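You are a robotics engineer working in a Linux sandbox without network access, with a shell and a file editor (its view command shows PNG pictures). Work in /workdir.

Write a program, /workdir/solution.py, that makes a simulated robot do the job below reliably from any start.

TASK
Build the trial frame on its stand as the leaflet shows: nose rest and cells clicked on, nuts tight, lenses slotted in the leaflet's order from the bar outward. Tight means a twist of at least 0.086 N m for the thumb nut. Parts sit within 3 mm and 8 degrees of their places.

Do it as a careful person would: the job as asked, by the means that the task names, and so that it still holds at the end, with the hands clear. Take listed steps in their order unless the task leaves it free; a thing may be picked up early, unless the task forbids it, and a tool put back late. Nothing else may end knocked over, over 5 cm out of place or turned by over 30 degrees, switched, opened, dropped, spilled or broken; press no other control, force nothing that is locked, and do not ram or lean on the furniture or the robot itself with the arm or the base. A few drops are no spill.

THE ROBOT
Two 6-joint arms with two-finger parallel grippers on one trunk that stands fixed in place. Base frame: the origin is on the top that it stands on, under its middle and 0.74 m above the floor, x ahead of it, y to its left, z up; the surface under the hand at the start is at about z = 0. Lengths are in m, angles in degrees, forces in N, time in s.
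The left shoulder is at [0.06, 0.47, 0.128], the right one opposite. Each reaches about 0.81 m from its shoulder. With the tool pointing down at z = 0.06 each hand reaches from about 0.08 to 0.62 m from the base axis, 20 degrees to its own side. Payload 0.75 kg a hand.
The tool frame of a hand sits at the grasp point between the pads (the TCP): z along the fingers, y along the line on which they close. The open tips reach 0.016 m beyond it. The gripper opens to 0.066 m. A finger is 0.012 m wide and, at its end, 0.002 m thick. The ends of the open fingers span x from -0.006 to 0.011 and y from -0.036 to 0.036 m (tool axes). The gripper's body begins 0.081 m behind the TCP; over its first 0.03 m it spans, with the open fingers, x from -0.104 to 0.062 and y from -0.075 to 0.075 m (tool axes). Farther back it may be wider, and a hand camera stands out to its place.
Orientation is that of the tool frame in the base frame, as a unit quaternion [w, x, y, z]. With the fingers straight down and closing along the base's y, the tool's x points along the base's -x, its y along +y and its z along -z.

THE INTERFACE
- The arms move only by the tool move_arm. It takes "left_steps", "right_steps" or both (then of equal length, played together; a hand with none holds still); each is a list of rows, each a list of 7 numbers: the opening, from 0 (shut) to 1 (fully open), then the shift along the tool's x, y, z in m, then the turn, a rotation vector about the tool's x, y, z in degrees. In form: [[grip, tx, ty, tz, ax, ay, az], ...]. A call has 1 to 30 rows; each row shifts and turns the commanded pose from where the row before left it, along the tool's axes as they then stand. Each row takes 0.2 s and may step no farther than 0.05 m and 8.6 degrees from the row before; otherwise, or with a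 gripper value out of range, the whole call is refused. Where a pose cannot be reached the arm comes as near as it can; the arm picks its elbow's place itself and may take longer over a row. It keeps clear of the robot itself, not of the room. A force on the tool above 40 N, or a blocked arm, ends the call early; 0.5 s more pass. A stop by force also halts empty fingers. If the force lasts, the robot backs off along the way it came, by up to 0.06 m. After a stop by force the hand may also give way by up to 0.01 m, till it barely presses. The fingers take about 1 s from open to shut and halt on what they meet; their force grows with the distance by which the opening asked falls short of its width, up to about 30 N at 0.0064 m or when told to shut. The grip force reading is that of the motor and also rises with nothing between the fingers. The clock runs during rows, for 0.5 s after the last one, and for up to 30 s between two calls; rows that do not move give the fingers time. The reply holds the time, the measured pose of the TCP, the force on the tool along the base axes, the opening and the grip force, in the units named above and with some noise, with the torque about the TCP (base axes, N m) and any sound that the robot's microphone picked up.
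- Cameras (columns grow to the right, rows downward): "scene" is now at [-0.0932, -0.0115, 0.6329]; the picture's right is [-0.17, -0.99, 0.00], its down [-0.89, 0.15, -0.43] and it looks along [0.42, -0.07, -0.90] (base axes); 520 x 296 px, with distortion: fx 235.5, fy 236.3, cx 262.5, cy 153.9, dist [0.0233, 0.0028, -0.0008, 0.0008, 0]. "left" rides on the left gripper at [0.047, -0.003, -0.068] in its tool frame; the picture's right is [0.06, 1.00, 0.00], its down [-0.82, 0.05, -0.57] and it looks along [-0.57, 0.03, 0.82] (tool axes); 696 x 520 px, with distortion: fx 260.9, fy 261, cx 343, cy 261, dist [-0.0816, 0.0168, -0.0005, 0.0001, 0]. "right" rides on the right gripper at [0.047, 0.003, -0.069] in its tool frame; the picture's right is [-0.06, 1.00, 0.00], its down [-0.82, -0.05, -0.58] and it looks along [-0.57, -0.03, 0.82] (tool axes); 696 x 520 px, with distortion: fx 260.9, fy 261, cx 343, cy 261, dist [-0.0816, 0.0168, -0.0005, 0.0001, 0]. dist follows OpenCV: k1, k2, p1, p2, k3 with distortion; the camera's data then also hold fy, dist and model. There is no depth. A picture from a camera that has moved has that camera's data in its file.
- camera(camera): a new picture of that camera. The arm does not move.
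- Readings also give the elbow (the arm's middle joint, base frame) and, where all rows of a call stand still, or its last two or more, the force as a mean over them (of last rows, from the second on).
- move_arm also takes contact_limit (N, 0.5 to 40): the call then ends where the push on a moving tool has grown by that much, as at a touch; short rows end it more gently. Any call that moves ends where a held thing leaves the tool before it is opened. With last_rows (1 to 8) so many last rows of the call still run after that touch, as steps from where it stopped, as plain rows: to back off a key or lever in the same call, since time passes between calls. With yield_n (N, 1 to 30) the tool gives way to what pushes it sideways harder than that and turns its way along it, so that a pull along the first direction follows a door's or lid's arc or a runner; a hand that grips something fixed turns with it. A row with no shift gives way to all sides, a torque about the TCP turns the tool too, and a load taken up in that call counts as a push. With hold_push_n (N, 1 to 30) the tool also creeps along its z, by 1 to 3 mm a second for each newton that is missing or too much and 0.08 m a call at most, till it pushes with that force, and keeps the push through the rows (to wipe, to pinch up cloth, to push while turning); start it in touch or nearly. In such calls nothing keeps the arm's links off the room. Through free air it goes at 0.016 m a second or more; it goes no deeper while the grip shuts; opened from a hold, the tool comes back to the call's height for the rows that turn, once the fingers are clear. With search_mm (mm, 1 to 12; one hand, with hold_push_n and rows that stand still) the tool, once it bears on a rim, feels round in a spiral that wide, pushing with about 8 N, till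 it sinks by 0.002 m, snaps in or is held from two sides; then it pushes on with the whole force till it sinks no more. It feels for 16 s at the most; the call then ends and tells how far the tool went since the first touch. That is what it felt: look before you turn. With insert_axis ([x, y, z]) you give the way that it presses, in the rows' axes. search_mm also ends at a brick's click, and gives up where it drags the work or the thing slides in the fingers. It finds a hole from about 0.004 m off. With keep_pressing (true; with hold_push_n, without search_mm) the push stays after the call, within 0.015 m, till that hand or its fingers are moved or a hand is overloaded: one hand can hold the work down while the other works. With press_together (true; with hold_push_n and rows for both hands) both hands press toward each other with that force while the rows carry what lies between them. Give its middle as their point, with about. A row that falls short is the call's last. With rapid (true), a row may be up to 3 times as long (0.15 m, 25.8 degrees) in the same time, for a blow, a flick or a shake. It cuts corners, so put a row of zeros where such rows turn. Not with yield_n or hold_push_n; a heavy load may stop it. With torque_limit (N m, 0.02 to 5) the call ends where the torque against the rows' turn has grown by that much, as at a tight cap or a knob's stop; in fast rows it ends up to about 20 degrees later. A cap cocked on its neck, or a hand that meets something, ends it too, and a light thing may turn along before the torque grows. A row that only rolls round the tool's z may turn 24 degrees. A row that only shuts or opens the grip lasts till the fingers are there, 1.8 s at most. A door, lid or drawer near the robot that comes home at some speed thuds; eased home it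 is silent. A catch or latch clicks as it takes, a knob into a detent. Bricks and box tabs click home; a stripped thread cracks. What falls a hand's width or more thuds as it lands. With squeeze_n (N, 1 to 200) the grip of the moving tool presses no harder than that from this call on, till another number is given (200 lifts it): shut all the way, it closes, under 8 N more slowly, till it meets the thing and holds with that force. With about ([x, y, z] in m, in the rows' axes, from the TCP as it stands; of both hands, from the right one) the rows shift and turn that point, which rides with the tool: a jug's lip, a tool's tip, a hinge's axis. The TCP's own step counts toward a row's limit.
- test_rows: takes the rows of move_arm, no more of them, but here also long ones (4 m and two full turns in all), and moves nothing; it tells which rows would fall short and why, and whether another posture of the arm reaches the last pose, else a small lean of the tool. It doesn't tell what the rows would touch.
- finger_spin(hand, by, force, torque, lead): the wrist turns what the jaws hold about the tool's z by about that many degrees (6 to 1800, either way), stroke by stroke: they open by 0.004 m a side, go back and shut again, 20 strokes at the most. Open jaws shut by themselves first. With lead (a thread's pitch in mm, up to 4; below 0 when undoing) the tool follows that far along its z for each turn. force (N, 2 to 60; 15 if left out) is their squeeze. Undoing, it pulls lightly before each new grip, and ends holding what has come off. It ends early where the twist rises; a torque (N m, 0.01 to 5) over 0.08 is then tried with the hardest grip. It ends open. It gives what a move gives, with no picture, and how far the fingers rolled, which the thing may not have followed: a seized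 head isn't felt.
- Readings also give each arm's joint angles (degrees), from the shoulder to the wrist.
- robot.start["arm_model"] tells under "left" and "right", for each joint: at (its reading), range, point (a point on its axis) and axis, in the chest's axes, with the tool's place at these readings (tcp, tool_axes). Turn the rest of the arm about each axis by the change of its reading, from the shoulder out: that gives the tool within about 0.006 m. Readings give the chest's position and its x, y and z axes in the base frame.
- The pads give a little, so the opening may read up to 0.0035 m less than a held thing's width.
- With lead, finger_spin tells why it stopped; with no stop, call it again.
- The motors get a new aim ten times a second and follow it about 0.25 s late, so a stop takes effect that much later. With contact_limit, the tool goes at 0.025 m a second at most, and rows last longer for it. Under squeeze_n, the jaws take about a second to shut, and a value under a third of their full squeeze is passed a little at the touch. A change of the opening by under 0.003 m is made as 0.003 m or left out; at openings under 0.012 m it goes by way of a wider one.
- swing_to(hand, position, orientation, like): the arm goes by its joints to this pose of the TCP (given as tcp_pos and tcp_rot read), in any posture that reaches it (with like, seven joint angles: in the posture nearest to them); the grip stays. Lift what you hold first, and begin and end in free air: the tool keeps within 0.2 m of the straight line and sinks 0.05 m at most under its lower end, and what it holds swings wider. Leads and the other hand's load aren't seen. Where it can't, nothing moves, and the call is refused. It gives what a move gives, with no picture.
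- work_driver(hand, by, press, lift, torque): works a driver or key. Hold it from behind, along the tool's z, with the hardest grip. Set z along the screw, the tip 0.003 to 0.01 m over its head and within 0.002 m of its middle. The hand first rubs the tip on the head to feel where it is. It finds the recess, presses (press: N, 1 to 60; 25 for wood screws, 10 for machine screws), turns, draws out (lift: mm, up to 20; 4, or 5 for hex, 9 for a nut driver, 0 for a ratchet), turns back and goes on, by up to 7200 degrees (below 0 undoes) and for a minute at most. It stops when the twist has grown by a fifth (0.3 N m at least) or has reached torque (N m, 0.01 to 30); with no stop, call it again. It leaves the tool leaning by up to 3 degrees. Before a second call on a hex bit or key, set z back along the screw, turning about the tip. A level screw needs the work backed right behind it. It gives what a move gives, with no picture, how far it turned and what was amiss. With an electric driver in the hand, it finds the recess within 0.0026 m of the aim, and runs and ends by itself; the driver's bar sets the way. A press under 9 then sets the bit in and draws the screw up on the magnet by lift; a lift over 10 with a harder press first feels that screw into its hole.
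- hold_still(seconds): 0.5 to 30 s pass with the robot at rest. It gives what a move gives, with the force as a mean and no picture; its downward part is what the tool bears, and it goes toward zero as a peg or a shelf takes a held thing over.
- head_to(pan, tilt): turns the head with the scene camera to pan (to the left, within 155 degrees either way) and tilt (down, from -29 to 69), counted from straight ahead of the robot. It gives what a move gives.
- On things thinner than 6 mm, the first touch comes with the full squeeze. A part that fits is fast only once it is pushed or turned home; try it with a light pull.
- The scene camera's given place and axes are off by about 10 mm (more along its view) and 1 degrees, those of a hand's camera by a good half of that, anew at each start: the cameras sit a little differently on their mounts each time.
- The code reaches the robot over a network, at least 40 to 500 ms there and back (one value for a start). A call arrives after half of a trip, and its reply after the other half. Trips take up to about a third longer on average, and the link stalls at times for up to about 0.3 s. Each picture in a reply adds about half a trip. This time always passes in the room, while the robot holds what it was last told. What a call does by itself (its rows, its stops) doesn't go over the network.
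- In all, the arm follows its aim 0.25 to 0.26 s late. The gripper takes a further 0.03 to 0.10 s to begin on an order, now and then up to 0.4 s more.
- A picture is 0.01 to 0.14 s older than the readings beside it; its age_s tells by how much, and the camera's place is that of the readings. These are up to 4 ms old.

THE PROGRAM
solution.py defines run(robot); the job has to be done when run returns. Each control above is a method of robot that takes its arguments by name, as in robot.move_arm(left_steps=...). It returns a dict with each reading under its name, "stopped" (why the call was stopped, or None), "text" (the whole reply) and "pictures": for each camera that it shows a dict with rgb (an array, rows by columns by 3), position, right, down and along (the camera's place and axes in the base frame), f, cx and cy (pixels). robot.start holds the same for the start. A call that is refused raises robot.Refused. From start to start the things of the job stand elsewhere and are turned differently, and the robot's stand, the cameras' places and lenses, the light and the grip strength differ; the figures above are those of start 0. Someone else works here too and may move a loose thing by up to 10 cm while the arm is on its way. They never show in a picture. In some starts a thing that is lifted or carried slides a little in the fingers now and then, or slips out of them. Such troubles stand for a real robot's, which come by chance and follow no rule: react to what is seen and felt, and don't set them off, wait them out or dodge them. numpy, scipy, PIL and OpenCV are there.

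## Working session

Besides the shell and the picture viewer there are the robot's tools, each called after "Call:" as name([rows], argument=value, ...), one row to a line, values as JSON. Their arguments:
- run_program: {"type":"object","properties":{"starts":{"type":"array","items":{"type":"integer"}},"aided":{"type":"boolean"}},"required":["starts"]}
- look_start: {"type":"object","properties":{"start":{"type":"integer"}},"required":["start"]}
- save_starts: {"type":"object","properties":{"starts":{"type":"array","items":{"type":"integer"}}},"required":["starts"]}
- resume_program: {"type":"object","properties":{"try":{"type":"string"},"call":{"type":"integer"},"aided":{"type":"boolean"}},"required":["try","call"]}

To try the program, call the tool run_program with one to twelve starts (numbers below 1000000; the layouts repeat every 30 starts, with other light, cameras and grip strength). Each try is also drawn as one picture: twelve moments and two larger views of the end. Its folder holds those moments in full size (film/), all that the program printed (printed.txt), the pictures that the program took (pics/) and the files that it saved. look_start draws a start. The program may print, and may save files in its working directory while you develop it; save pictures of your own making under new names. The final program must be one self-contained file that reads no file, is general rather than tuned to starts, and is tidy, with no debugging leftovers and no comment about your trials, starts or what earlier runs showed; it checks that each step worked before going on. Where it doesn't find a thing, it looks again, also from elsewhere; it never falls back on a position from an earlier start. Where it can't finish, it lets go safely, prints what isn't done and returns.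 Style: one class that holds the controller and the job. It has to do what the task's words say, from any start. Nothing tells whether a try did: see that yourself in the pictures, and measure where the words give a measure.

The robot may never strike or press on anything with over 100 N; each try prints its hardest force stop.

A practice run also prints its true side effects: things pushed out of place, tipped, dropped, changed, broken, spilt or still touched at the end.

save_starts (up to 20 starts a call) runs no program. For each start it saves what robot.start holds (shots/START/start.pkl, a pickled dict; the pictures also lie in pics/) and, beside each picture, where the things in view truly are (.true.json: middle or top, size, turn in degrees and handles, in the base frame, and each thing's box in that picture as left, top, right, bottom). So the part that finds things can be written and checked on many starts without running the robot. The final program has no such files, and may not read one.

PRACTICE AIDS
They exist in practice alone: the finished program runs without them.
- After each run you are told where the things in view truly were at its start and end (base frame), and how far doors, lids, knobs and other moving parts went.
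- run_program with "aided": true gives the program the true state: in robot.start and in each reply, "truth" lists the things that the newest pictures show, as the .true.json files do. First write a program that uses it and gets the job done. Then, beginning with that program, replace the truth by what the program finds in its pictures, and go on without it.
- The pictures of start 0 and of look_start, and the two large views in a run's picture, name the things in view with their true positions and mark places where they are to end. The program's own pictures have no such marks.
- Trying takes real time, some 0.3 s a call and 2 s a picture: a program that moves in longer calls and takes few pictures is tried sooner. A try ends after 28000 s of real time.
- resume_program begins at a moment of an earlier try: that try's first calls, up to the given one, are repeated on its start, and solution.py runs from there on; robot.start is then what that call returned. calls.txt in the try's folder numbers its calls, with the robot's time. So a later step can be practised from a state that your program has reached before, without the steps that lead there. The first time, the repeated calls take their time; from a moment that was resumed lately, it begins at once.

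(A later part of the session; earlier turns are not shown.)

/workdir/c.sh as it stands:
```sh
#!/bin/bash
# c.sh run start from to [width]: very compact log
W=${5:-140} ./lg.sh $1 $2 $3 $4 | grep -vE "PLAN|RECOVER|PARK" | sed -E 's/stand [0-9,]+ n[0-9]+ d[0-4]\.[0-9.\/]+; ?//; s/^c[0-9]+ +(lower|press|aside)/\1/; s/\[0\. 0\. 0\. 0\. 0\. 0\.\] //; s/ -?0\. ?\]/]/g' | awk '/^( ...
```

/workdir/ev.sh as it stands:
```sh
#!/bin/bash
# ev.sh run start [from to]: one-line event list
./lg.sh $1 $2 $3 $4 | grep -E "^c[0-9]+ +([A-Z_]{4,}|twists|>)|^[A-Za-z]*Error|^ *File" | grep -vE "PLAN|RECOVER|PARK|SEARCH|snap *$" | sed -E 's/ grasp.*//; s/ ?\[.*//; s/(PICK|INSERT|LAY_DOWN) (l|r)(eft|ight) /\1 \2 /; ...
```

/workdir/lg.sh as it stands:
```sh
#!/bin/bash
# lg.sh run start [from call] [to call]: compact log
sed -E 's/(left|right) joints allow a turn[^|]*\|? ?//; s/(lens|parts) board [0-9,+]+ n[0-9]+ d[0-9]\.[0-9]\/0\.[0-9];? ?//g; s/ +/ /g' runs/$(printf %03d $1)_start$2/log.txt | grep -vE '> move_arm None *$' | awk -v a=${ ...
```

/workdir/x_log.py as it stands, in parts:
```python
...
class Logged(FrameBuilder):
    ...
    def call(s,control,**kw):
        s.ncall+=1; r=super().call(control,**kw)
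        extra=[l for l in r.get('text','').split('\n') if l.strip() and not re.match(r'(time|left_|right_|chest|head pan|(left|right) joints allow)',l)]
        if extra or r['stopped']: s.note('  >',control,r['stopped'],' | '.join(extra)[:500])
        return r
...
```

```bash
cd /workdir; for s in 60 72 83; do echo "== $s"; ./ev.sh 25 $s; cat runs/025_start$s/printed.txt | head -3 | cut -c1-300; done
```

```text
== 60
c0 SURVEY; pk r bar;c35 ins r bar; FIND nose; ex nose; pk l nose;c80 ho nose;c97 ins r nose; pk l Lcell;c145 ins l Lcell; ex Rcell; pk l Rcell;c186 ho Rcell;c203 ins r Rcell;c226 push Rcell; pk l Larm;c256 ins l Larm; pk l Rarm;c293 ins l Rarm; ex Lnut; pk l Lnut;c333 ins l Lnut; run Lnut; run Lnut; tight Lnut; twists 28:11 12 15; ex Rnut; pk l Rnut;c473 ins l Rnut;c486 !Rnut does not go in;c487 ins l Rnut;c491 !bar is not as it was;c492 SET_ASIDE left;c494 > move_arm stopped in row 10 (Lhand): the force on the tool passed its limit at 46 N ;c494 !Larm was stopped: stopped in row 10 (Lhand): the force on the tool passed its limit ;c495 > move_arm None stops so far: 1, the hardest at 46 N;c495 SET_ASIDE left;c496 > swing_to None stops so far: 1, the hardest at 46 N;c497 > move_arm None stops so far: 1, the hardest at 46 N;c498 > move_arm None heard: pop, pop | stops so far: 1, the hardest at 46 N; LOSE Rnut;c499 > move_arm None stops so far: 1, the hardest at 46 N;c500 > move_arm None stops so far: 1, the hardest at 46 N;c501 > move_arm None stops so far: 1, the hardest at 46 N; ex bar;c502 > move_arm None stops so far: 1, the hardest at 46 N;c503 > swing_to None stops so far: 1, the hardest at 46 N;c504 > move_arm None stops so far: 1, the hardest at 46 N;c506 > move_arm None stops so far: 1, the hardest at 46 N;c508 > move_arm None stops so far: 1, the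 hardest at 46 N;c509 > move_arm None stops so far: 1, the hardest at 46 N; LOSE bar; FIND bar;c511 > move_arm None stops so far: 1, the hardest at 46 N;c513 > move_arm None stops so far: 1, the hardest at 46 N;c515 > move_arm None stops so far: 1, the hardest at 46 N; ex bar; LOSE bar;c517 > move_arm None stops so far: 1, the hardest at 46 N;c519 > move_arm None stops so far: 1, the hardest at 46 N;c521 > move_arm None stops so far: 1, the hardest at 46 N;c522 > move_arm None stops so far: 1, the hardest at 46 N; ex bar;c524 > move_arm None stops so far: 1, the hardest at 46 N;c525 > move_arm None stops so far: 1, the hardest at 46 N;c527 > move_arm None stops so far: 1, the hardest at 46 N;c529 > move_arm None stops so far: 1, the hardest at 46 N; pk l bar;c531 > move_arm None stops so far: 1, the hardest at 46 N;c532 > move_arm None stops so far: 1, the hardest at 46 N;c533 !bar does not show;c534 > move_arm None stops so far: 1, the hardest at 46 N; ex bar;c535 > move_arm None stops so far: 1, the hardest at 46 N;c536 > move_arm None stops so far: 1, the hardest at 46 N;c538 > move_arm None stops so far: 1, the hardest at 46 N;c540 > move_arm None stops so far: 1, the hardest at 46 N; pk r bar;c542 > move_arm None stops so far: 1, the hardest at 46 N;c544 > move_arm None stops so far: 1, the hardest at 46 N;c546 > move_arm None stops so far: 1, the hardest at 46 N;c547 > move_arm None stops so far: 1, the hardest at 46 N;c548 > move_arm None stops so far: 1, the hardest at 46 N;c549 > move_arm None stops so far: 1, the hardest at 46 N;c550 > move_arm None stops so far: 1, the hardest at 46 N;c551 > move_arm None stops so far: 1, the hardest at 46 N;c552 > move_arm None stops so far: 1, the hardest at 46 N;c553 > move_arm None stops so far: 1, the hardest at 46 N;c554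 > move_arm None stops so far: 1, the hardest at 46 N;c555 > move_arm None stops so far: 1, the hardest at 46 N;c556 > move_arm None stops so far: 1, the hardest at 46 N;c557 > move_arm None stops so far: 1, the hardest at 46 N;c558 > move_arm None stops so far: 1, the hardest at 46 N;c559 > move_arm None stops so far: 1, the hardest at 46 N;c559 !bar is not between the fingers as it should be;c560 > move_arm None stops so far: 1, the hardest at 46 N;c561 > move_arm None stops so far: 1, the hardest at 46 N; ex bar;c562 > move_arm None stops so far: 1, the hardest at 46 N;c564 > move_arm None stops so far: 1, the hardest at 46 N;c566 > move_arm None stops so far: 1, the hardest at 46 N; pk l bar;c568 > move_arm None stops so far: 1, the hardest at 46 N;c569 > move_arm None stops so far: 1, the hardest at 46 N;c571 > move_arm None stops so far: 1, the hardest at 46 N;c573 > move_arm None stops so far: 1, the hardest at 46 N;c574 > move_arm None stops so far: 1, the hardest at 46 N;c575 > move_arm None stops so far: 1, the hardest at 46 N;c576 > move_arm None stops so far: 1, the hardest at 46 N;c577 > move_arm None stops so far: 1, the hardest at 46 N;c578 > move_arm None stops so far: 1, the hardest at 46 N;c579 > move_arm None stops so far: 1, the hardest at 46 N;c580 > move_arm None stops so far: 1, the hardest at 46 N;c581 > move_arm None stops so far: 1, the hardest at 46 N;c582 > move_arm None stops so far: 1, the hardest at 46 N;c583 > move_arm None stops so far: 1, the hardest at 46 N;c584 > move_arm None stops so far: 1, the hardest at 46 N;c585 > move_arm None stops so far: 1, the hardest at 46 N;c586 > move_arm None stops so far: 1, the hardest at 46 N;c587 > move_arm None stops so far: 1, the hardest at 46 N;c587 !bar is not between the fingers as it should be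;c588 > move_arm None stops so far: 1, the hardest at 46 N;c589 > move_arm None stops so far: 1, the hardest at 46 N; ex bar;c590 > move_arm None stops so far: 1, the hardest at 46 N;c591 > move_arm None stops so far: 1, the hardest at 46 N;c593 > move_arm None stops so far: 1, the hardest at 46 N;c595 > move_arm None stops so far: 1, the hardest at 46 N; LOSE bar; FIND bar;c597 > move_arm None stops so far: 1, the hardest at 46 N;c599 > move_arm None stops so far: 1, the hardest at 46 N;c601 > move_arm None stops so far: 1, the hardest at 46 N;c603 > move_arm None stops so far: 1, the hardest at 46 N;c605 > move_arm None stops so far: 1, the hardest at 46 N;c607 > move_arm None stops so far: 1, the hardest at 46 N;c609 > move_arm None stops so far: 1, the hardest at 46 N;c611 > move_arm None stops so far: 1, the hardest at 46 N;c612 > move_arm None stops so far: 1, the hardest at 46 N;c614 > move_arm None stops so far: 1, the hardest at 46 N;c615 > move_arm None stops so far: 1, the hardest at 46 N; ex bar; LOSE bar;c617 > move_arm None stops so far: 1, the hardest at 46 N;c619 > move_arm None stops so far: 1, the hardest at 46 N;c621 > move_arm None stops so far: 1, the hardest at 46 N;c623 > move_arm None stops so far: 1, the hardest at 46 N;c625 > move_arm None stops so far: 1, the hardest at 46 N;c627 > move_arm None stops so far: 1, the hardest at 46 N;c629 > move_arm None stops so far: 1, the hardest at 46 N;c631 > move_arm None stops so far: 1, the hardest at 46 N;c632 > move_arm None stops so far: 1, the hardest at 46 N;c634 > move_arm None stops so far: 1, the hardest at 46 N;c636 > move_arm None stops so far: 1, the hardest at 46 N;c638 > move_arm None stops so far: 1, the hardest at 46 N;c640 > move_arm None stops so far: 1, the hardest at 46 N;c642 > move_arm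 None stops so far: 1, the hardest at 46 N;c644 > move_arm None stops so far: 1, the hardest at 46 N;c646 > move_arm None stops so far: 1, the hardest at 46 N;c648 > move_arm None stops so far: 1, the hardest at 46 N;c650 > move_arm None stops so far: 1, the hardest at 46 N;c652 > move_arm None stops so far: 1, the hardest at 46 N;c653 > move_arm None stops so far: 1, the hardest at 46 N;c655 > move_arm None stops so far: 1, the hardest at 46 N;c657 > move_arm None stops so far: 1, the hardest at 46 N;c659 > move_arm None stops so far: 1, the hardest at 46 N;c660 !bar is nowhere to be seen; FIND bar;c661 > move_arm None stops so far: 1, the hardest at 46 N;c663 > move_arm None stops so far: 1, the hardest at 46 N;c664 > move_arm None stops so far: 1, the hardest at 46 N;c666 > move_arm None stops so far: 1, the hardest at 46 N;c667 > move_arm None stops so far: 1, the hardest at 46 N; ex bar;c669 > move_arm None stops so far: 1, the hardest at 46 N;c671 > move_arm None stops so far: 1, the hardest at 46 N;c673 > move_arm None stops so far: 1, the hardest at 46 N; LOSE bar;c675 > move_arm None stops so far: 1, the hardest at 46 N;c677 > move_arm None stops so far: 1, the hardest at 46 N;c679 > move_arm None stops so far: 1, the hardest at 46 N;c680 > move_arm None stops so far: 1, the hardest at 46 N;c682 > move_arm None stops so far: 1, the hardest at 46 N;c684 > move_arm None stops so far: 1, the hardest at 46 N;c686 > move_arm None stops so far: 1, the hardest at 46 N;c688 > move_arm None stops so far: 1, the hardest at 46 N;c690 > move_arm None stops so far: 1, the hardest at 46 N;c692 > move_arm None stops so far: 1, the hardest at 46 N;c694 > move_arm None stops so far: 1, the hardest at 46 N;c696 > move_arm None stops so far: 1, the hardest at 46 N;c698 > move_arm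 None stops so far: 1, the hardest at 46 N;c699 > move_arm None stops so far: 1, the hardest at 46 N; ex bar;c701 > move_arm None stops so far: 1, the hardest at 46 N;c703 > move_arm None stops so far: 1, the hardest at 46 N;c704 > move_arm None stops so far: 1, the hardest at 46 N; LOSE bar;c706 > move_arm None stops so far: 1, the hardest at 46 N;c708 > move_arm None stops so far: 1, the hardest at 46 N;c710 > move_arm None stops so far: 1, the hardest at 46 N;c711 > move_arm None stops so far: 1, the hardest at 46 N;c713 > move_arm None stops so far: 1, the hardest at 46 N;c715 > move_arm None stops so far: 1, the hardest at 46 N;c717 > move_arm None stops so far: 1, the hardest at 46 N;c719 > move_arm None stops so far: 1, the hardest at 46 N;c721 > move_arm None stops so far: 1, the hardest at 46 N;c723 > move_arm None stops so far: 1, the hardest at 46 N;c725 > move_arm None stops so far: 1, the hardest at 46 N;c727 > move_arm None stops so far: 1, the hardest at 46 N;c729 > move_arm None stops so far: 1, the hardest at 46 N;c730 !bar is nowhere to be seen; FIND bar;c731 > move_arm None stops so far: 1, the hardest at 46 N;c733 > move_arm None stops so far: 1, the hardest at 46 N;c734 > move_arm None stops so far: 1, the hardest at 46 N;c736 > move_arm None stops so far: 1, the hardest at 46 N;c738 > move_arm None stops so far: 1, the hardest at 46 N;c740 > move_arm None stops so far: 1, the hardest at 46 N;c741 > move_arm None stops so far: 1, the hardest at 46 N; ex bar;c743 > move_arm None stops so far: 1, the hardest at 46 N;c745 > move_arm None stops so far: 1, the hardest at 46 N;c747 > move_arm None stops so far: 1, the hardest at 46 N;c748 > move_arm None stops so far: 1, the hardest at 46 N; LOSE bar;c750 > move_arm None stops so far: 1, the hardest at 46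 N;c752 > move_arm None stops so far: 1, the hardest at 46 N;c754 > move_arm None stops so far: 1, the hardest at 46 N;c756 > move_arm None stops so far: 1, the hardest at 46 N;c758 > move_arm None stops so far: 1, the hardest at 46 N;c760 > move_arm None stops so far: 1, the hardest at 46 N;c762 > move_arm None stops so far: 1, the hardest at 46 N;c764 > move_arm None stops so far: 1, the hardest at 46 N;c766 > move_arm None stops so far: 1, the hardest at 46 N;c768 > move_arm None stops so far: 1, the hardest at 46 N;c770 > move_arm None stops so far: 1, the hardest at 46 N;c772 > move_arm None stops so far: 1, the hardest at 46 N;c774 > move_arm None stops so far: 1, the hardest at 46 N;c775 > move_arm None stops so far: 1, the hardest at 46 N;c777 > move_arm None stops so far: 1, the hardest at 46 N;c779 > move_arm None stops so far: 1, the hardest at 46 N;c780 > move_arm None stops so far: 1, the hardest at 46 N; ex bar; LOSE bar;c782 > move_arm None stops so far: 1, the hardest at 46 N;c784 > move_arm None stops so far: 1, the hardest at 46 N;c786 > move_arm None stops so far: 1, the hardest at 46 N;c787 > move_arm None stops so far: 1, the hardest at 46 N;c789 > move_arm None stops so far: 1, the hardest at 46 N;c791 > move_arm None stops so far: 1, the hardest at 46 N;c793 > move_arm None stops so far: 1, the hardest at 46 N;c795 > move_arm None stops so far: 1, the hardest at 46 N;c797 > move_arm None stops so far: 1, the hardest at 46 N;c799 > move_arm None stops so far: 1, the hardest at 46 N;c800 !bar is nowhere to be seen; FIND bar;c801 > move_arm None stops so far: 1, the hardest at 46 N;c803 > move_arm None stops so far: 1, the hardest at 46 N;c805 > move_arm None stops so far: 1, the hardest at 46 N;c807 > move_arm None stops so far: 1, the hardest at 46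 N;c809 > move_arm None stops so far: 1, the hardest at 46 N;c810 > move_arm None stops so far: 1, the hardest at 46 N;c812 > move_arm None stops so far: 1, the hardest at 46 N;c813 > move_arm None stops so far: 1, the hardest at 46 N;c815 > move_arm None stops so far: 1, the hardest at 46 N;c817 > move_arm None stops so far: 1, the hardest at 46 N;c819 > move_arm None stops so far: 1, the hardest at 46 N;c821 > move_arm None stops so far: 1, the hardest at 46 N;c823 > move_arm None stops so far: 1, the hardest at 46 N;c825 > move_arm None stops so far: 1, the hardest at 46 N;c827 > move_arm None stops so far: 1, the hardest at 46 N;c829 > move_arm None stops so far: 1, the hardest at 46 N;c831 > move_arm None stops so far: 1, the hardest at 46 N;c833 > move_arm None stops so far: 1, the hardest at 46 N;c835 > move_arm None stops so far: 1, the hardest at 46 N;c837 > move_arm None stops so far: 1, the hardest at 46 N;c838 > move_arm None stops so far: 1, the hardest at 46 N; ex bar;c840 > move_arm None stops so far: 1, the hardest at 46 N;c841 > move_arm None stops so far: 1, the hardest at 46 N;c843 > move_arm None stops so far: 1, the hardest at 46 N;c845 > move_arm None stops so far: 1, the hardest at 46 N;c846 > move_arm None stops so far: 1, the hardest at 46 N; LOSE bar;c848 > move_arm None stops so far: 1, the hardest at 46 N;c850 > move_arm None stops so far: 1, the hardest at 46 N;c852 > move_arm None stops so far: 1, the hardest at 46 N;c853 > move_arm None stops so far: 1, the hardest at 46 N;c855 > move_arm None stops so far: 1, the hardest at 46 N;c857 > move_arm None stops so far: 1, the hardest at 46 N;c859 > move_arm None stops so far: 1, the hardest at 46 N;c861 > move_arm None stops so far: 1, the hardest at 46 N;c863 > move_arm None stops so far: 1, the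 hardest at 46 N;c865 > move_arm None stops so far: 1, the hardest at 46 N;c866 !bar is nowhere to be seen; FIND bar;c867 > move_arm None stops so far: 1, the hardest at 46 N;c869 > move_arm None stops so far: 1, the hardest at 46 N;c871 > move_arm None stops so far: 1, the hardest at 46 N;c873 > move_arm None stops so far: 1, the hardest at 46 N;c875 > move_arm None stops so far: 1, the hardest at 46 N;c876 > move_arm None stops so far: 1, the hardest at 46 N;c878 > move_arm None stops so far: 1, the hardest at 46 N;c880 > move_arm None stops so far: 1, the hardest at 46 N;c882 > move_arm None stops so far: 1, the hardest at 46 N;c884 > move_arm None stops so far: 1, the hardest at 46 N;c885 > move_arm None stops so far: 1, the hardest at 46 N;c887 > move_arm None stops so far: 1, the hardest at 46 N;c889 > move_arm None stops so far: 1, the hardest at 46 N;c891 > move_arm None stops so far: 1, the hardest at 46 N;c892 > move_arm None stops so far: 1, the hardest at 46 N;c894 > move_arm None stops so far: 1, the hardest at 46 N;c896 > move_arm None stops so far: 1, the hardest at 46 N;c898 > move_arm None stops so far: 1, the hardest at 46 N;c899 > move_arm None stops so far: 1, the hardest at 46 N;c901 > move_arm None stops so far: 1, the hardest at 46 N;c903 > move_arm None stops so far: 1, the hardest at 46 N;c905 > move_arm None stops so far: 1, the hardest at 46 N;c907 > move_arm None stops so far: 1, the hardest at 46 N;c908 > move_arm None stops so far: 1, the hardest at 46 N;c910 > move_arm None stops so far: 1, the hardest at 46 N;c912 > move_arm None stops so far: 1, the hardest at 46 N;c913 > move_arm None stops so far: 1, the hardest at 46 N; ex bar; LOSE bar;c915 > move_arm None stops so far: 1, the hardest at 46 N;c917 > move_arm None stops so far: 1, the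 hardest at 46 N;c918 > move_arm None stops so far: 1, the hardest at 46 N;c920 > move_arm None stops so far: 1, the hardest at 46 N; ex bar;c922 > move_arm None stops so far: 1, the hardest at 46 N;c924 > move_arm None stops so far: 1, the hardest at 46 N;c926 > move_arm None stops so far: 1, the hardest at 46 N; LOSE bar;c928 > move_arm None stops so far: 1, the hardest at 46 N;c930 > move_arm None stops so far: 1, the hardest at 46 N;c932 > move_arm None stops so far: 1, the hardest at 46 N;c934 > move_arm None stops so far: 1, the hardest at 46 N;c936 > move_arm None stops so far: 1, the hardest at 46 N;c938 > move_arm None stops so far: 1, the hardest at 46 N;c939 !bar is nowhere to be seen; FIND bar;c940 > move_arm None stops so far: 1, the hardest at 46 N;c942 > move_arm None stops so far: 1, the hardest at 46 N;c944 > move_arm None stops so far: 1, the hardest at 46 N; ex bar; LOSE bar;c946 > move_arm None stops so far: 1, the hardest at 46 N;c948 > move_arm None stops so far: 1, the hardest at 46 N;c950 > move_arm None stops so far: 1, the hardest at 46 N;c952 > move_arm None stops so far: 1, the hardest at 46 N;c954 > move_arm None stops so far: 1, the hardest at 46 N;c955 > move_arm None stops so far: 1, the hardest at 46 N;c957 > move_arm None stops so far: 1, the hardest at 46 N;c958 > move_arm None stops so far: 1, the hardest at 46 N;c960 > move_arm None stops so far: 1, the hardest at 46 N;c962 > move_arm None stops so far: 1, the hardest at 46 N;c964 > move_arm None stops so far: 1, the hardest at 46 N;c966 > move_arm None stops so far: 1, the hardest at 46 N;c968 > move_arm None stops so far: 1, the hardest at 46 N;c970 > move_arm None stops so far: 1, the hardest at 46 N;c972 > move_arm None stops so far: 1, the hardest at 46 N;c974 > move_arm None stops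 so far: 1, the hardest at 46 N;c976 > move_arm None stops so far: 1, the hardest at 46 N;c977 > move_arm None stops so far: 1, the hardest at 46 N; ex bar;c979 > move_arm None stops so far: 1, the hardest at 46 N;c981 > move_arm None stops so far: 1, the hardest at 46 N;c983 > move_arm None stops so far: 1, the hardest at 46 N; LOSE bar;c985 > move_arm None stops so far: 1, the hardest at 46 N;c987 > move_arm None stops so far: 1, the hardest at 46 N;c989 > move_arm None stops so far: 1, the hardest at 46 N;c991 > move_arm None stops so far: 1, the hardest at 46 N;c993 > move_arm None stops so far: 1, the hardest at 46 N;c995 > move_arm None stops so far: 1, the hardest at 46 N;c997 > move_arm None stops so far: 1, the hardest at 46 N;c999 > move_arm None stops so far: 1, the hardest at 46 N;c1001 > move_arm None stops so far: 1, the hardest at 46 N;c1002 > move_arm None stops so far: 1, the hardest at 46 N;c1004 > move_arm None stops so far: 1, the hardest at 46 N;c1006 > move_arm None stops so far: 1, the hardest at 46 N;c1008 > move_arm None stops so far: 1, the hardest at 46 N;c1009 !bar is nowhere to be seen; FIND bar;c1010 > move_arm None stops so far: 1, the hardest at 46 N;c1012 > move_arm None stops so far: 1, the hardest at 46 N;c1014 > move_arm None stops so far: 1, the hardest at 46 N; ex bar;c1016 > move_arm None stops so far: 1, the hardest at 46 N;c1018 > move_arm None stops so far: 1, the hardest at 46 N;c1020 > move_arm None stops so far: 1, the hardest at 46 N; LOSE bar;c1022 > move_arm None stops so far: 1, the hardest at 46 N;c1024 > move_arm None stops so far: 1, the hardest at 46 N;c1026 > move_arm None stops so far: 1, the hardest at 46 N;c1028 > move_arm None stops so far: 1, the hardest at 46 N;c1029 > move_arm None stops so far: 1, the hardest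 at 46 N;c1031 > move_arm None stops so far: 1, the hardest at 46 N;c1033 > move_arm None stops so far: 1, the hardest at 46 N;c1034 > move_arm None stops so far: 1, the hardest at 46 N; ex bar;c1036 > move_arm None stops so far: 1, the hardest at 46 N;c1037 > move_arm None stops so far: 1, the hardest at 46 N;c1039 > move_arm None stops so far: 1, the hardest at 46 N;c1041 > move_arm None stops so far: 1, the hardest at 46 N; LOSE bar;c1043 > move_arm None stops so far: 1, the hardest at 46 N;c1045 > move_arm None stops so far: 1, the hardest at 46 N;c1047 > move_arm None stops so far: 1, the hardest at 46 N;c1049 > move_arm None stops so far: 1, the hardest at 46 N;c1051 > move_arm None stops so far: 1, the hardest at 46 N;c1053 > move_arm None stops so far: 1, the hardest at 46 N;c1055 > move_arm None stops so far: 1, the hardest at 46 N;c1057 > move_arm None stops so far: 1, the hardest at 46 N;c1058 > move_arm None stops so far: 1, the hardest at 46 N;c1060 > move_arm None stops so far: 1, the hardest at 46 N; ex bar; LOSE bar;c1062 > move_arm None stops so far: 1, the hardest at 46 N;c1064 > move_arm None stops so far: 1, the hardest at 46 N;c1066 > move_arm None stops so far: 1, the hardest at 46 N;c1067 > move_arm None stops so far: 1, the hardest at 46 N;c1069 > move_arm None stops so far: 1, the hardest at 46 N;c1071 > move_arm None stops so far: 1, the hardest at 46 N;c1073 > move_arm None stops so far: 1, the hardest at 46 N; ex bar;c1075 > move_arm None stops so far: 1, the hardest at 46 N;c1077 > move_arm None stops so far: 1, the hardest at 46 N;c1079 > move_arm None stops so far: 1, the hardest at 46 N; LOSE bar;c1081 > move_arm None stops so far: 1, the hardest at 46 N;c1083 > move_arm None stops so far: 1, the hardest at 46 N;c1085 > move_arm None stops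 so far: 1, the hardest at 46 N;c1087 > move_arm None stops so far: 1, the hardest at 46 N;c1089 > move_arm None stops so far: 1, the hardest at 46 N;c1090 > move_arm None stops so far: 1, the hardest at 46 N;c1092 > move_arm None stops so far: 1, the hardest at 46 N;c1093 !bar is nowhere to be seen;TimeoutError;
< truncated lines 4-5 >
...m; LOSE Rarm; ex Rarm; LOSE Rarm; ex Rarm; LOSE Rarm; ex Rarm; LOSE Rarm; ex Rarm;c936 > move_arm None Rhand out of reach, approached as far as the arm can: row 18 (row 18:; LOSE Rarm;c937 !Rarm is nowhere to be seen; FIND Rarm;c939 > move_arm None Rhand out of reach, approached as far as the arm can: row 4 (row 4: t;c942 > move_arm None Rhand out of reach, approached as far as the arm can: row 1 (row 1: t;c945 > move_arm None Rhand out of reach, approached as far as the arm can: row 1 (row 1: t; ex Rarm;c948 > move_arm None Rhand out of reach, approached as far as the arm can: row 1 (row 1: t;c951 > move_arm None Rhand out of reach, approached as far as the arm can: row 1 (row 1: t;c955 > move_arm None Rhand out of reach, approached as far as the arm can: row 1 (row 1: t; pk r Rarm;c959 > move_arm None Rhand out of reach, approached as far as the arm can: row 1 (row 1: t;c962 > move_arm None Rhand out of reach, approached as far as the arm can: row 2 (row 2: t;c964 > move_arm None Rhand out of reach, approached as far as the arm can: row 9 (row 9: t;c966 > move_arm None Rhand out of reach, approached as far as the arm can: row 1 (row 1: t;c967 > move_arm None Rhand out of reach, approached as far as the arm can: row 1 (row 1: t;c968 > move_arm None Rhand out of reach, approached as far as the arm can: row 1 (row 1: t;c969 > move_arm None Rhand out of reach, approached as far as the arm can: row 1 (row 1: t;c970 > move_arm None Rhand out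 of reach, approached as far as the arm can: row 1 (row 1: t;c971 > move_arm None Rhand out of reach, approached as far as the arm can: row 2 (row 2: t;c972 > move_arm None Rhand out of reach, approached as far as the arm can: row 9 (row 9: t;c973 > move_arm None Rhand out of reach, approached as far as the arm can: row 1 (row 1: t;c974 > move_arm None Rhand out of reach, approached as far as the arm can: row 1 (row 1: t;c975 > move_arm None Rhand out of reach, approached as far as the arm can: row 1 (row 1: t;c976 > move_arm None Rhand out of reach, approached as far as the arm can: row 1 (row 1: t;c977 > move_arm None Rhand out of reach, approached as far as the arm can: row 1 (row 1: t;c980 > move_arm None Rhand out of reach, approached as far as the arm can: row 1 (row 1: j;c983 > move_arm None Rhand out of reach, approached as far as the arm can: row 4 (row 4: t;c984 > move_arm None Rhand out of reach, approached as far as the arm can: row 1 (row 1: t;c985 > move_arm None Rhand out of reach, approached as far as the arm can: row 9 (row 9: j;c986 > move_arm None Rhand out of reach, approached as far as the arm can: row 4 (row 4: j;c988 > move_arm None Rhand out of reach, approached as far as the arm can: row 2 (row 2: j;c989 > move_arm None Rhand out of reach, approached as far as the arm can: row 1 (row 1: j;c990 > move_arm None Rhand out of reach, approached as far as the arm can: row 1 (row 1: j;c990 !Rhand does not come into line; pk r Rarm;c994 > move_arm None Rhand out of reach, approached as far as the arm can: row 3 (row 3: t;c996 > move_arm None Rhand out of reach, approached as far as the arm can: row 1 (row 1: t;c997 > move_arm None Rhand out of reach, approached as far as the arm can: row 1 (row 1: t;c998 > move_arm None Rhand out of reach, approached as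 far as the arm can: row 1 (row 1: t;c999 > move_arm None Rhand out of reach, approached as far as the arm can: row 1 (row 1: t;c1000 > move_arm None Rhand out of reach, approached as far as the arm can: row 1 (row 1: ;c1002 > move_arm None Rhand out of reach, approached as far as the arm can: row 2 (row 2: ;c1003 > move_arm None Rhand out of reach, approached as far as the arm can: row 1 (row 1: ;c1004 > move_arm None Rhand out of reach, approached as far as the arm can: row 1 (row 1: ;c1005 > move_arm None Rhand out of reach, approached as far as the arm can: row 1 (row 1: ;c1006 > move_arm None Rhand out of reach, approached as far as the arm can: row 1 (row 1: ;c1008 > move_arm None Rhand out of reach, approached as far as the arm can: row 4 (row 4: ;c1009 > move_arm None Rhand out of reach, approached as far as the arm can: row 1 (row 1: ;c1010 > move_arm None Rhand out of reach, approached as far as the arm can: row 2 (row 2: ;c1011 > move_arm None Rhand out of reach, approached as far as the arm can: row 1 (row 1: ;c1012 > move_arm None Rhand out of reach, approached as far as the arm can: row 1 (row 1: ;c1013 > move_arm None Rhand out of reach, approached as far as the arm can: row 6 (row 6: ;c1014 > move_arm None Rhand out of reach, approached as far as the arm can: row 5 (row 5: ;c1015 > move_arm None Rhand out of reach, approached as far as the arm can: row 1 (row 1: ;c1016 > move_arm None Rhand out of reach, approached as far as the arm can: row 1 (row 1: ;c1017 > move_arm None Rhand out of reach, approached as far as the arm can: row 1 (row 1: ;c1018 > move_arm None Rhand out of reach, approached as far as the arm can: row 1 (row 1: ;c1018 !Rhand does not come into line;c1019 > move_arm None Rhand out of reach, approached as far as the arm can: row 7 (row 7: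 ; pk r Rarm;c1023 > move_arm None Rhand out of reach, approached as far as the arm can: row 3 (row 3: ;c1025 > move_arm None Rhand out of reach, approached as far as the arm can: row 1 (row 1: ;c1026 > move_arm None Rhand out of reach, approached as far as the arm can: row 1 (row 1: ;c1027 > move_arm None Rhand out of reach, approached as far as the arm can: row 1 (row 1: ;c1028 > move_arm None Rhand out of reach, approached as far as the arm can: row 1 (row 1: ;c1029 > move_arm None Rhand out of reach, approached as far as the arm can: row 1 (row 1: ;c1031 > move_arm None Rhand out of reach, approached as far as the arm can: row 2 (row 2: ;c1032 > move_arm None Rhand out of reach, approached as far as the arm can: row 1 (row 1: ;c1033 > move_arm None Rhand out of reach, approached as far as the arm can: row 1 (row 1: ;c1034 > move_arm None Rhand out of reach, approached as far as the arm can: row 1 (row 1: ;c1035 > move_arm None Rhand out of reach, approached as far as the arm can: row 1 (row 1: ;c1035 !fingers do not get down beside the Rarm;c1036 > move_arm None Rhand out of reach, approached as far as the arm can: row 7 (row 7: ; ex Rarm;c1040 > move_arm None Rhand out of reach, approached as far as the arm can: row 7 (row 7: ;c1043 > move_arm None Rhand out of reach, approached as far as the arm can: row 1 (row 1: ; LOSE Rarm; FIND Rarm;c1048 > move_arm None Rhand out of reach, approached as far as the arm can: row 4 (row 4: ;c1051 > move_arm None Rhand out of reach, approached as far as the arm can: row 2 (row 2: ; ex Rarm;c1057 > move_arm None Rhand out of reach, approached as far as the arm can: row 11 (row 11;c1060 > move_arm None Rhand out of reach, approached as far as the arm can: row 1 (row 1: ; LOSE Rarm;c1063 > move_arm None Rhand out of reach, approached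 as far as the arm can: row 11 (row 11; ex Rarm; LOSE Rarm; ex Rarm; LOSE Rarm; ex Rarm; LOSE Rarm; ex Rarm; LOSE Rarm;c1148 SKIPPED Rarm the Rside arm is nowhere to be seen; ex Lnut; run Lnut; tight Lnut;c1177 !bar is not as it was; ex bar;c1186 push bar; ex bar;c1216 push bar; ex bar; pk r bar;c1258 ins r bar; ex nose; ex Lcell; ex Rcell; ex Larm;TimeoutError;
== 83
c0 SURVEY; pk r bar;c42 ins r bar; ex nose; pk l nose;c81 ho nose;c99 ins r nose; ex Lcell; pk l Lcell;c146 ho Lcell;c163 ins r Lcell; ex Rcell; pk l Rcell;c206 ho Rcell;c223 ins r Rcell; pk l Larm;c257 ins l Larm; pk l Rarm;c293 ins l Rarm; ex Lnut; pk l Lnut;c348 ins l Lnut;c351 !Lnut does not show;c351 REVIEW_LOAD left;c353 ins l Lnut;c355 !Lnut does not show;c356 REVIEW_LOAD left;c358 ins l Lnut;c360 !Lnut does not show;c361 REVIEW_LOAD left;c363 ins l Lnut;c365 !Lnut does not show;c365 REVIEW_LOAD left;c365 SET_ASIDE left; LOSE Lnut; FIND Lnut; ex Lnut; pk l Lnut;c403 ins l Lnut;c405 !Lnut does not show;c406 REVIEW_LOAD left;c410 ins l Lnut;c412 SKIPPED Lnut the bar is not as it was;c412 SET_ASIDE left; LOSE Lnut; ex bar; ex Rnut; pk l Rnut;c460 !Rnut does not show;c461 REVIEW_LOAD left;c463 SET_ASIDE left; LOSE Rnut; FIND Rnut; ex Rnut; pk l Rnut;c522 ins l Rnut; run Rnut; run Rnut; tight Rnut; twists 28:10 15 14; pk r red;c645 ins r red; pk r black;c678 ins r black; pk r yellow;c709 ins r yellow; pk r blue;c740 ins r blue; pk r green;c773 ins r green; pk r white;c818 ins r white;c834 str Lcell;c849 str Rcell;c876 CHECK_FRAME; FIND Lnut; ex Lnut; LOSE Lnut;c955 SKIPPED Lnut the Lnut is nowhere to be seen;
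```

```bash
cd /workdir && for s in 65 67 68 70 71 73 74 75 78; do echo "== $s $(head -c 200 runs/025_start$s/printed.txt)"; ./lg.sh 25 $s | grep -E "SETBACK|SKIP" | sed -E 's/ +SETBACK the / /' | tr '\n' ';' | cut -c1-900; echo; ./lg.sh 25 $s | grep "final" | grep -E "lens|False" | sed -E 's/^c[0-9]+ +final //; s/ lens//' | tr '\n' ';'; echo; done
```

```text
== 65 

red True 0.45 216 [ 0.1 -0.6 0.3] 0.61;black True 0.42 239 [-0.3 -0.3 0.4] 0.37;yellow True 0.57 209 [-0.2 -0.9 0.8] 1.98;blue True 0.46 238 [ 0.1 -0.3 0.8] 1.18;green True 0.59 264 [ 0.2 -0.3 0.6] 1.83;white True 0.46 291 [ 1.4 -0.3 0.7] 0.41;
== 67 
c296 right side arm has moved;c484 right nut does not show;

red True 0.32 220 [ 0.1 -0.2 0.3] 1.04;black True 0.34 230 [-1. 0. 0.3] 1.50;yellow True 0.53 279 [0.4 0.1 0.3] 2.28;blue True 0.56 245 [-0.7 -0.1 0.5] 1.87;green True 0.59 334 [-0.3 0.3 0.4] 0.70;white True 0.61 323 [-0.1 -0.5 0.7] 1.05;
== 68 
c318 left nut does not show;c356 left nut does not show;

red True 0.35 193 [-0.1 -1.7 0.6] 2.51;black True 0.33 198 [ 0.4 -0.7 0.7] 0.92;yellow True 0.50 219 [ 0.3 -0.5 0.6] 1.80;blue True 0.50 238 [ 0.4 -1.1 1.2] 1.87;green True 0.49 287 [ 0.5 -0.5 0.7] 1.95;white True 0.41 310 [-0.3 -0.5 1.1] 0.67;
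== 70 
c342 left nut does not go in;c355 left nut does not go in;c377 left nut does not go in;c525 bar is not as it was;c647 red lens does not go in;

red True 0.47 212 [ 0.1 -0.2 0. ] 1.61;black True 0.39 167 [ 2. -1.1 0.9] 3.22;yellow True 0.47 240 [ 0.8 -0.4 0.2] 2.14;blue True 0.32 209 [ 0.7 -0.9 0.5] 2.22;green True 0.46 300 [ 0.7 -0.2 0.1] 2.03;white True 0.55 280 [ 1.1 -1.5 1. ] 2.76;
== 71 
c524 right nut does not show;

red True 0.51 220 [0.4 0.3 0.3] 1.90;black True 0.33 213 [-1.1 0.7 0.4] 1.85;yellow True 0.49 268 [-0.3 0.7 0.2] 1.76;blue True 0.55 231 [-0.5 0.5 0.3] 2.07;green True 0.54 321 [ 0.1 0.4 -0.2] 2.48;white True 0.52 302 [0.7 0.2 0.3] 0.64;
== 73 
c914 left arm was stopped: stopped in row 5 (left hand): the held thing left the tool; the commanded pose is now the measured one;c969 bar is not as it was;

red True 0.42 227 [ 1.7 -0.7 0.5] 1.16;black True 0.41 183 [ 0.8 -0.4 0.6] 2.15;yellow True 0.51 256 [ 0.2 -0.4 0.5] 1.18;blue True 0.59 285 [ 0.4 -0.6 0.5] 0.67;green True 0.51 302 [0.1 0.9 0.5] 1.69;white True 0.52 336 [ 0.2 -0.2 0.7] 0.89;
== 74 
c853 bar is not as it was;

red True 0.49 253 [-1.8 0.1 0.5] 2.32;black True 0.43 247 [1. 0.7 0.2] 2.75;yellow True 0.63 271 [-0.2 -0.1 0.4] 1.17;blue True 0.45 242 [-1.4 -0.7 0.3] 1.43;green True 0.52 316 [-0.6 -0.1 0.4] 1.37;white True 0.59 328 [-0.4 -0.3 0.5] 1.20;
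== 75 
c933 black lens is not between the fingers as it should be;c1003 black lens is not between the fingers as it should be;c1034 black lens is not between the fingers as it should be;c1066 SKIPPED black lens the black lens is not between the fingers as it should be;

red True 0.42 216 [-0.2 0.3 0.7] 5.43;black False 0.38 289 [ 0.5 2.3 12. ] 3.78;yellow True 0.43 260 [ 0.4 -0.1 0.7] 3.55;blue True 0.43 243 [ 1.7 -0.8 0.1] 4.37;green True 0.43 268 [-0.7 -1.4 1. ] 0.81;white True 0.37 286 [-1. 0.2 0.2] 4.14;
== 78 
c285 bar is not as it was;c656 right arm was stopped: stopped in row 7 (right hand): the held thing left the tool; the commanded pose is now the measured one;c821 bar is not as it was;

red True 0.29 196 [ 0.6 -0.8 -0.3] 3.03;black True 0.30 209 [-1.6 0.4 0.2] 2.69;yellow True 0.42 251 [-0.1 0.5 0.3] 1.44;blue True 0.55 215 [-0.5 0.1 0.2] 1.70;green True 0.51 315 [0. 0.6 0. ] 2.71;white True 0.50 287 [-1. -0.2 -0.1] 1.18;
```

```bash
cd /workdir && sed -i 's/grep -vE "PLAN|RECOVER|PARK|SEARCH|snap \*\$"/grep -vE "PLAN|RECOVER|PARK|SEARCH|snap *$|None stops so far|None (left|right) hand out of reach"/; s/; echo$/ | cut -c1-${M:-2500}; echo/' ev.sh && sed -i 's/grep -vE "PLAN|RECOVER|PARK"/grep -vE "PLAN|RECOVER|PARK|None stops so far|None (left|right) hand out of reach"/' c.sh && sed -i "s/(time|left_|right_|chest|head pan|/(time|left_|right_|chest|head pan|stops so far|/" x_log.py && ls runs/025_start67 runs/025_start67/film && cat tr.py | head -30
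```

```text
runs/025_start67:
calls.txt
film
film.png
log.pkl
log.txt
pics
printed.txt
solution.py
states

runs/025_start67/film:
00_0s.png
01_57s.png
02_92s.png
03_157s.png
04_226s.png
05_319s.png
06_444s.png
07_611s.png
08_798s.png
09_983s.png
10_1156s.png
11_1330s.png
# tr.py run start [shot from] [shot to]: changes of the true poses of the frame's parts relative to the stand
exec(open('dev.py').read()); import re
SH={'bridge bar':'bar','lens cell':'cell','thumb nut':'nut','nose rest':'rest','side arm':'arm','minus sphere lens':'red','plus sphere lens':'black','minus cylinder lens':'yellow','plus cylinder lens':'blue','filter lens':'green','prism lens':'white'}
run,s=int(sys.argv[1]),int(sys.argv[2]); a,b=[int(x) for x in sys.argv[3:5]] or (0,999); only=os.environ.get('K','').split(',')
L=open(folder(run,s)+'/log.txt').read(); calls={int(k):int(c) for c,k in re.findall(r'c(\d+) +#(\d+)',L)}; last={}; S=None
for e in entries(run,s):
    T=e['truth'] or []; o=[]
    for t in T:
        if t['name']=='trial frame stand':
            S=turn_z(t['yaw'],np.array(t['centre'])*(1000,1000,0)); v=(*S[:2,3].round().astype(int).tolist(),t['yaw'])
            if 'S' not in last or np.abs(np.subtract(v,last['S'])).max()>1: o.append(f'STAND{v}'.replace(' ','')); last['S']=v
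    for t in T if S is not None else []:
        if t['name'] in SH and (only==[''] or SH[t['name']] in only):
            p=carry(inv(S),np.array(t['centre'])*1000)
            if abs(p[0])<95 and abs(p[1])<90 and p[2]<105:
                k=SH[t['name']]+('LR'[int(p[0]>0)] if SH[t['name']] in('cell','nut','arm') else ''); v=(*p.round().astype(int).tolist(),round(wrap(t['yaw']-yaw_of(S))),t['tilt'])
                if k not in last or np.abs(np.subtract(v,last[k])).max()>1: o.append(f'{k}({v[0]},{v[1]},{v[2]} y{v[3]} t{v[4]})'); last[k]=v
    if o and a<=e['shot']<=b: print(f"#{e['shot']} c{calls.get(e['shot'],'')} {[w for w in e['where'] if w not in('advance','work','build','run','see','see_seat','look_at','approach','come_down_on','look_around')][-1:]}".replace("'",''),' '.join(o))
```

```bash
cd /workdir && for s in 67 78; do echo == $s; K=red,black,yellow,blue,green,white python tr.py 25 $s | cut -c1-250 | tail -22; done
```

```text
== 67
#128 c678 [insert] red(-30,-43,64 y0 t2)
#129 c685 [insert] red(-30,-44,69 y0 t2)
#130 c691 [check_fit] red(-36,-43,51 y0 t15)
#135 c709 [insert] black(31,-48,80 y-1 t6)
#136 c715 [insert] black(32,-43,64 y2 t1)
#137 c722 [check_fit] black(31,-43,51 y0 t3)
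#142 c740 [insert] yellow(-32,-55,81 y2 t2)
#143 c746 [insert] yellow(-32,-49,68 y1 t1)
#144 c753 [insert] yellow(-32,-49,66 y1 t0)
#145 c762 [check_fit] red(-36,-42,51 y1 t18) yellow(-33,-49,51 y0 t1)
#150 c782 [insert] blue(34,-56,83 y0 t1)
#151 c788 [insert] blue(33,-50,67 y0 t0)
#152 c795 [check_fit] black(31,-42,51 y1 t6) yellow(-31,-50,51 y0 t4) blue(32,-49,51 y0 t0)
#157 c814 [insert] green(-33,-63,83 y0 t2)
#158 c820 [insert] green(-32,-57,65 y1 t2)
#160 c836 [check_fit] red(-37,-42,50 y1 t22) yellow(-32,-48,51 y0 t6) blue(32,-49,51 y0 t4) green(-31,-56,51 y1 t6)
#165 c854 [insert] white(34,-63,84 y1 t1)
#166 c860 [insert] white(34,-57,66 y1 t2)
#167 c867 [insert] white(34,-57,65 y0 t4)
#168 c874 [check_fit] black(29,-42,51 y0 t8) blue(33,-50,51 y0 t7) white(33,-56,51 y1 t8)
#171 c892 [straighten] red(-38,-43,50 y0 t24) yellow(-34,-50,51 y0 t8) green(-33,-56,51 y0 t1)
#173 c913 [check_frame] blue(33,-49,51 y0 t4) white(33,-56,51 y0 t3)
== 78
#144 c714 [insert] red(-32,-47,81 y1 t2)
#145 c720 [insert] red(-34,-41,69 y2 t2)
#146 c727 [check_fit] red(-30,-42,51 y0 t15)
#151 c745 [insert] black(31,-48,81 y0 t3)
#152 c751 [insert] black(31,-43,68 y0 t3)
#153 c758 [check_fit] black(33,-42,51 y0 t8)
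#158 c776 [insert] yellow(-32,-54,80 y-2 t3)
#159 c782 [insert] yellow(-33,-49,66 y-1 t1)
#160 c789 [insert] yellow(-34,-49,68 y0 t1)
#161 c803 [check_fit] red(-29,-41,50 y-1 t18) yellow(-34,-49,51 y0 t5)
#184 c890 [insert] blue(31,-57,81 y-180 t4)
#185 c896 [insert] blue(33,-49,64 y179 t5)
#186 c903 [insert] blue(33,-49,67 y179 t5)
#187 c910 [check_fit] yellow(-34,-49,51 y0 t7) blue(31,-50,51 y-180 t8)
#192 c928 [insert] green(-30,-63,79 y1 t2)
#193 c934 [insert] green(-30,-55,68 y1 t2)
#194 c941 [check_fit] red(-28,-42,50 y0 t23) green(-34,-56,51 y0 t8)
#199 c959 [insert] white(30,-64,79 y0 t3)
#200 c965 [insert] white(29,-56,69 y0 t2)
#201 c973 [check_fit] white(30,-56,51 y0 t4)
#204 c998 [straighten] red(-28,-42,50 y0 t26) yellow(-34,-49,51 y0 t4)
#206 c1013 [check_frame] blue(30,-50,51 y-180 t6)
```

View /workdir/runs/025_start67/film.png

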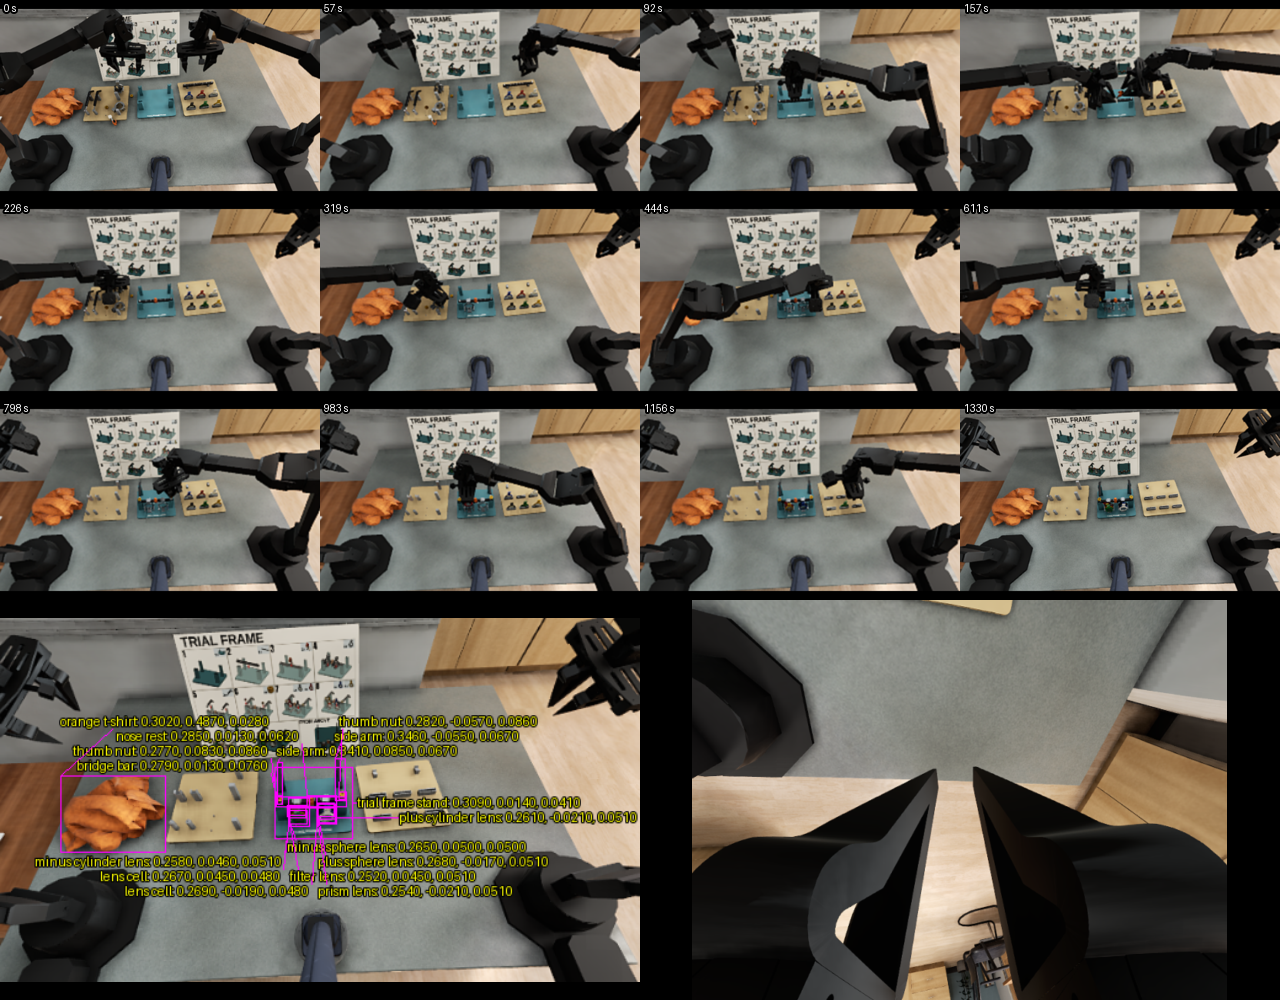

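```bash
cd /workdir && ./c.sh 25 60 455 501 200 | cut -c1-600; python tr.py 25 60 84 100 | cut -c1-260
```

```text
c455 #97 L !lens board 34,21+3 n184; right nut 51,55 n47 d1.0/0.2
c457 #98 L !lens board 24,16+3 n96; right nut 68,68 n75 d0.3/0.3
aside [2.]; aside [0.3]; lower -1.00 0.31 [ 1.6 -1.1 2.9] [-0.3 0.7]; c471 opening 14.10
c473 #99 L !lens board 32,19+3 n63; right nut 63,65 n58 d0.3/0.0
c473 INSERT left right nut 29.60
c475 #100 L right nut 49,50 n58 d0.2/0.0; bar 50,58 n281 d2.5/2.6
c477 #101 L right nut 46,49 n58 d0.0/0.0; bar 55,56 n302 d0.7/0.4
c483 #102 L right nut 47,47 n58 d0.0/0.0; bar 53,49 n295 d0.5/0.3
aside [0.5]; lower 6.93 10.11 [-2.5 5. 2.6] [-0.9 0.2]; lower 3.93 9.99 [ 7.9 -10.3 4.8] [-0.8 0.2]; lower 0.93 9.93 [ 7.8 -9.7 6.5] [-0.7 0.2]; c486 SETBACK the right nut does not go in
c487 INSERT left right nut 29.60
c491 #103 L right nut 45,46 n60 d0.5/0.0; !bar 12,21 n278
c491 SETBACK the bar is not as it was
c492 SET_ASIDE left
c494 > move_arm stopped in row 10 (left hand): the force on the tool passed its limit at 46 N (the readings are from after the stop); the commanded pose is now the measured one stops so far: 1, the ha
c494 SETBACK the left arm was stopped: stopped in row 10 (left hand): the force on the tool passed its limit at 46 N (the readings are from after the stop); the commanded pose is now the measured one
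c495 SET_ASIDE left
c498 > move_arm None heard: pop, pop | stops so far: 1, the hardest at 46 N
c498 LOSE right nut
c501 EXAMINE bar

"solution.py", line 2410, in build
any(self.attempt(self.get_bearings) for _ in range(3)) and self.work():

"solution.py", line 2397, in work
thing)

"solution.py", line 2331, in attempt


"solution.py", line 2498, in advance
s.now>LIMIT: raise TimeoutError

TimeoutError

#84 c352 [check_fit] nutL(-69,-31,90 y-53 t0)
#87 c375 [check_fit] bar(1,-30,76 y0 t3) rest(1,-24,62 y0 t3) cellL(-31,-40,48 y0 t3) nutL(-69,-31,88 y-155 t3) cellR(33,-41,48 y1 t3)
#90 c395 [check_fit] bar(1,-30,76 y0 t0) rest(1,-24,62 y0 t0) cellL(-31,-41,48 y0 t0) nutL(-69,-30,86 y18 t0) cellR(34,-41,48 y1 t0)
#93 c447 [check_fit] armL(-70,34,67 y1 t0) nutL(-69,-30,86 y-60 t0)
```

```bash
cd /workdir && python tr.py 25 60 99 106 | cut -c1-400; T=0 python v.py 25 60 101 102 103 104; cat v.py | head -20
```

```text
#102 c483 [insert] nutR(70,-28,93 y159 t3)
#103 c491 [insert] bar(1,-28,102 y0 t2) armR(70,30,75 y1 t17) armL(-69,36,95 y0 t2) rest(0,-22,88 y0 t2) cellL(-32,-39,76 y0 t2) cellR(32,-40,74 y1 t2)
#104 c505 [examine] STAND(143,-29,-24.0) bar(-37,-46,49 y8 t8) armR(32,25,26 y-6 t24) rest(-40,-41,35 y8 t8) cellL(-69,-62,40 y6 t1) cellL(-2,-55,40 y9 t1) nutR(34,-36,53 y153 t8)
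#105 c507 [examine] armR(32,25,26 y-8 t29) cellL(-69,-62,40 y6 t1) cellL(-2,-55,40 y9 t1)
#106 c510 [examine] cellL(-69,-62,40 y6 t1) cellL(-2,-55,40 y9 t1)
# v.py run start shots... : pictures with the models after replaying the look; prints the truth of things on the stand
exec(open('dev.py').read())
run,s=int(sys.argv[1]),int(sys.argv[2]); E={e['shot']:e for e in entries(run,s)}; ims=[]
TN={'bridge bar':'bar','lens cell':'cell','thumb nut':'nut','nose rest':'nose rest','side arm':'side arm','minus sphere lens':'red lens','plus sphere lens':'black lens','minus cylinder lens':'yellow lens','plus cylinder lens':'blue lens','filter lens':'green lens','prism lens':'white lens'}
Z=float(os.environ.get('Z',1.3)); box_=[int(x) for x in os.environ.get('BOX','150,20,550,330').split(',')]
for a in sys.argv[3:]:
    e=E[int(a.rstrip('r'))]; B,arm=restore(e); p=pic(e); v=B.snap(arm,p)
    if a[-1]!='r':
        B.track_plates(v)
        for t in B.parts:
            if t.state in('held','placed'): B.track(v,t)
    items=[] if a[-1]=='r' else [(t.shape,B.place_of(t),B.sight(v,t,B.place_of(t))[1]) for t in B.things if t.state!='unseen' and B.in_view(v,t)>0 and (t in B.parts or os.environ.get('P'))]
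    im=draw(p['rgb'],v,items,Z,flip=False); x0,y0,x1,y1=[int(k*Z) for k in box_]; im=np.ascontiguousarray(im[y0:y1,x0:x1][::-1,::-1]); cv2.putText(im,a,(3,14),0,0.5,(255,0,255),1); ims.append(im)
    T=e['truth'] or []; S=[t for t in T if t['name']=='trial frame stand']
    if S and os.environ.get('T','1')=='1':
        S=turn_z(S[0]['yaw'],np.array(S[0]['centre'])*(1000,1000,0)); o=[]
        for t in T:
            if t['name'] in TN:
                c=carry(inv(S),np.array(t['centre'])*1000)
                if abs(c[0])<100 and abs(c[1])<90: o.append(f"{TN[t['name']]} {(c-SHAPES[TN[t['name']]].middle-(0,-30,76)).round().astype(int)} y{wrap(t['yaw']-yaw_of(S)):.0f} t{t['tilt']}")
```

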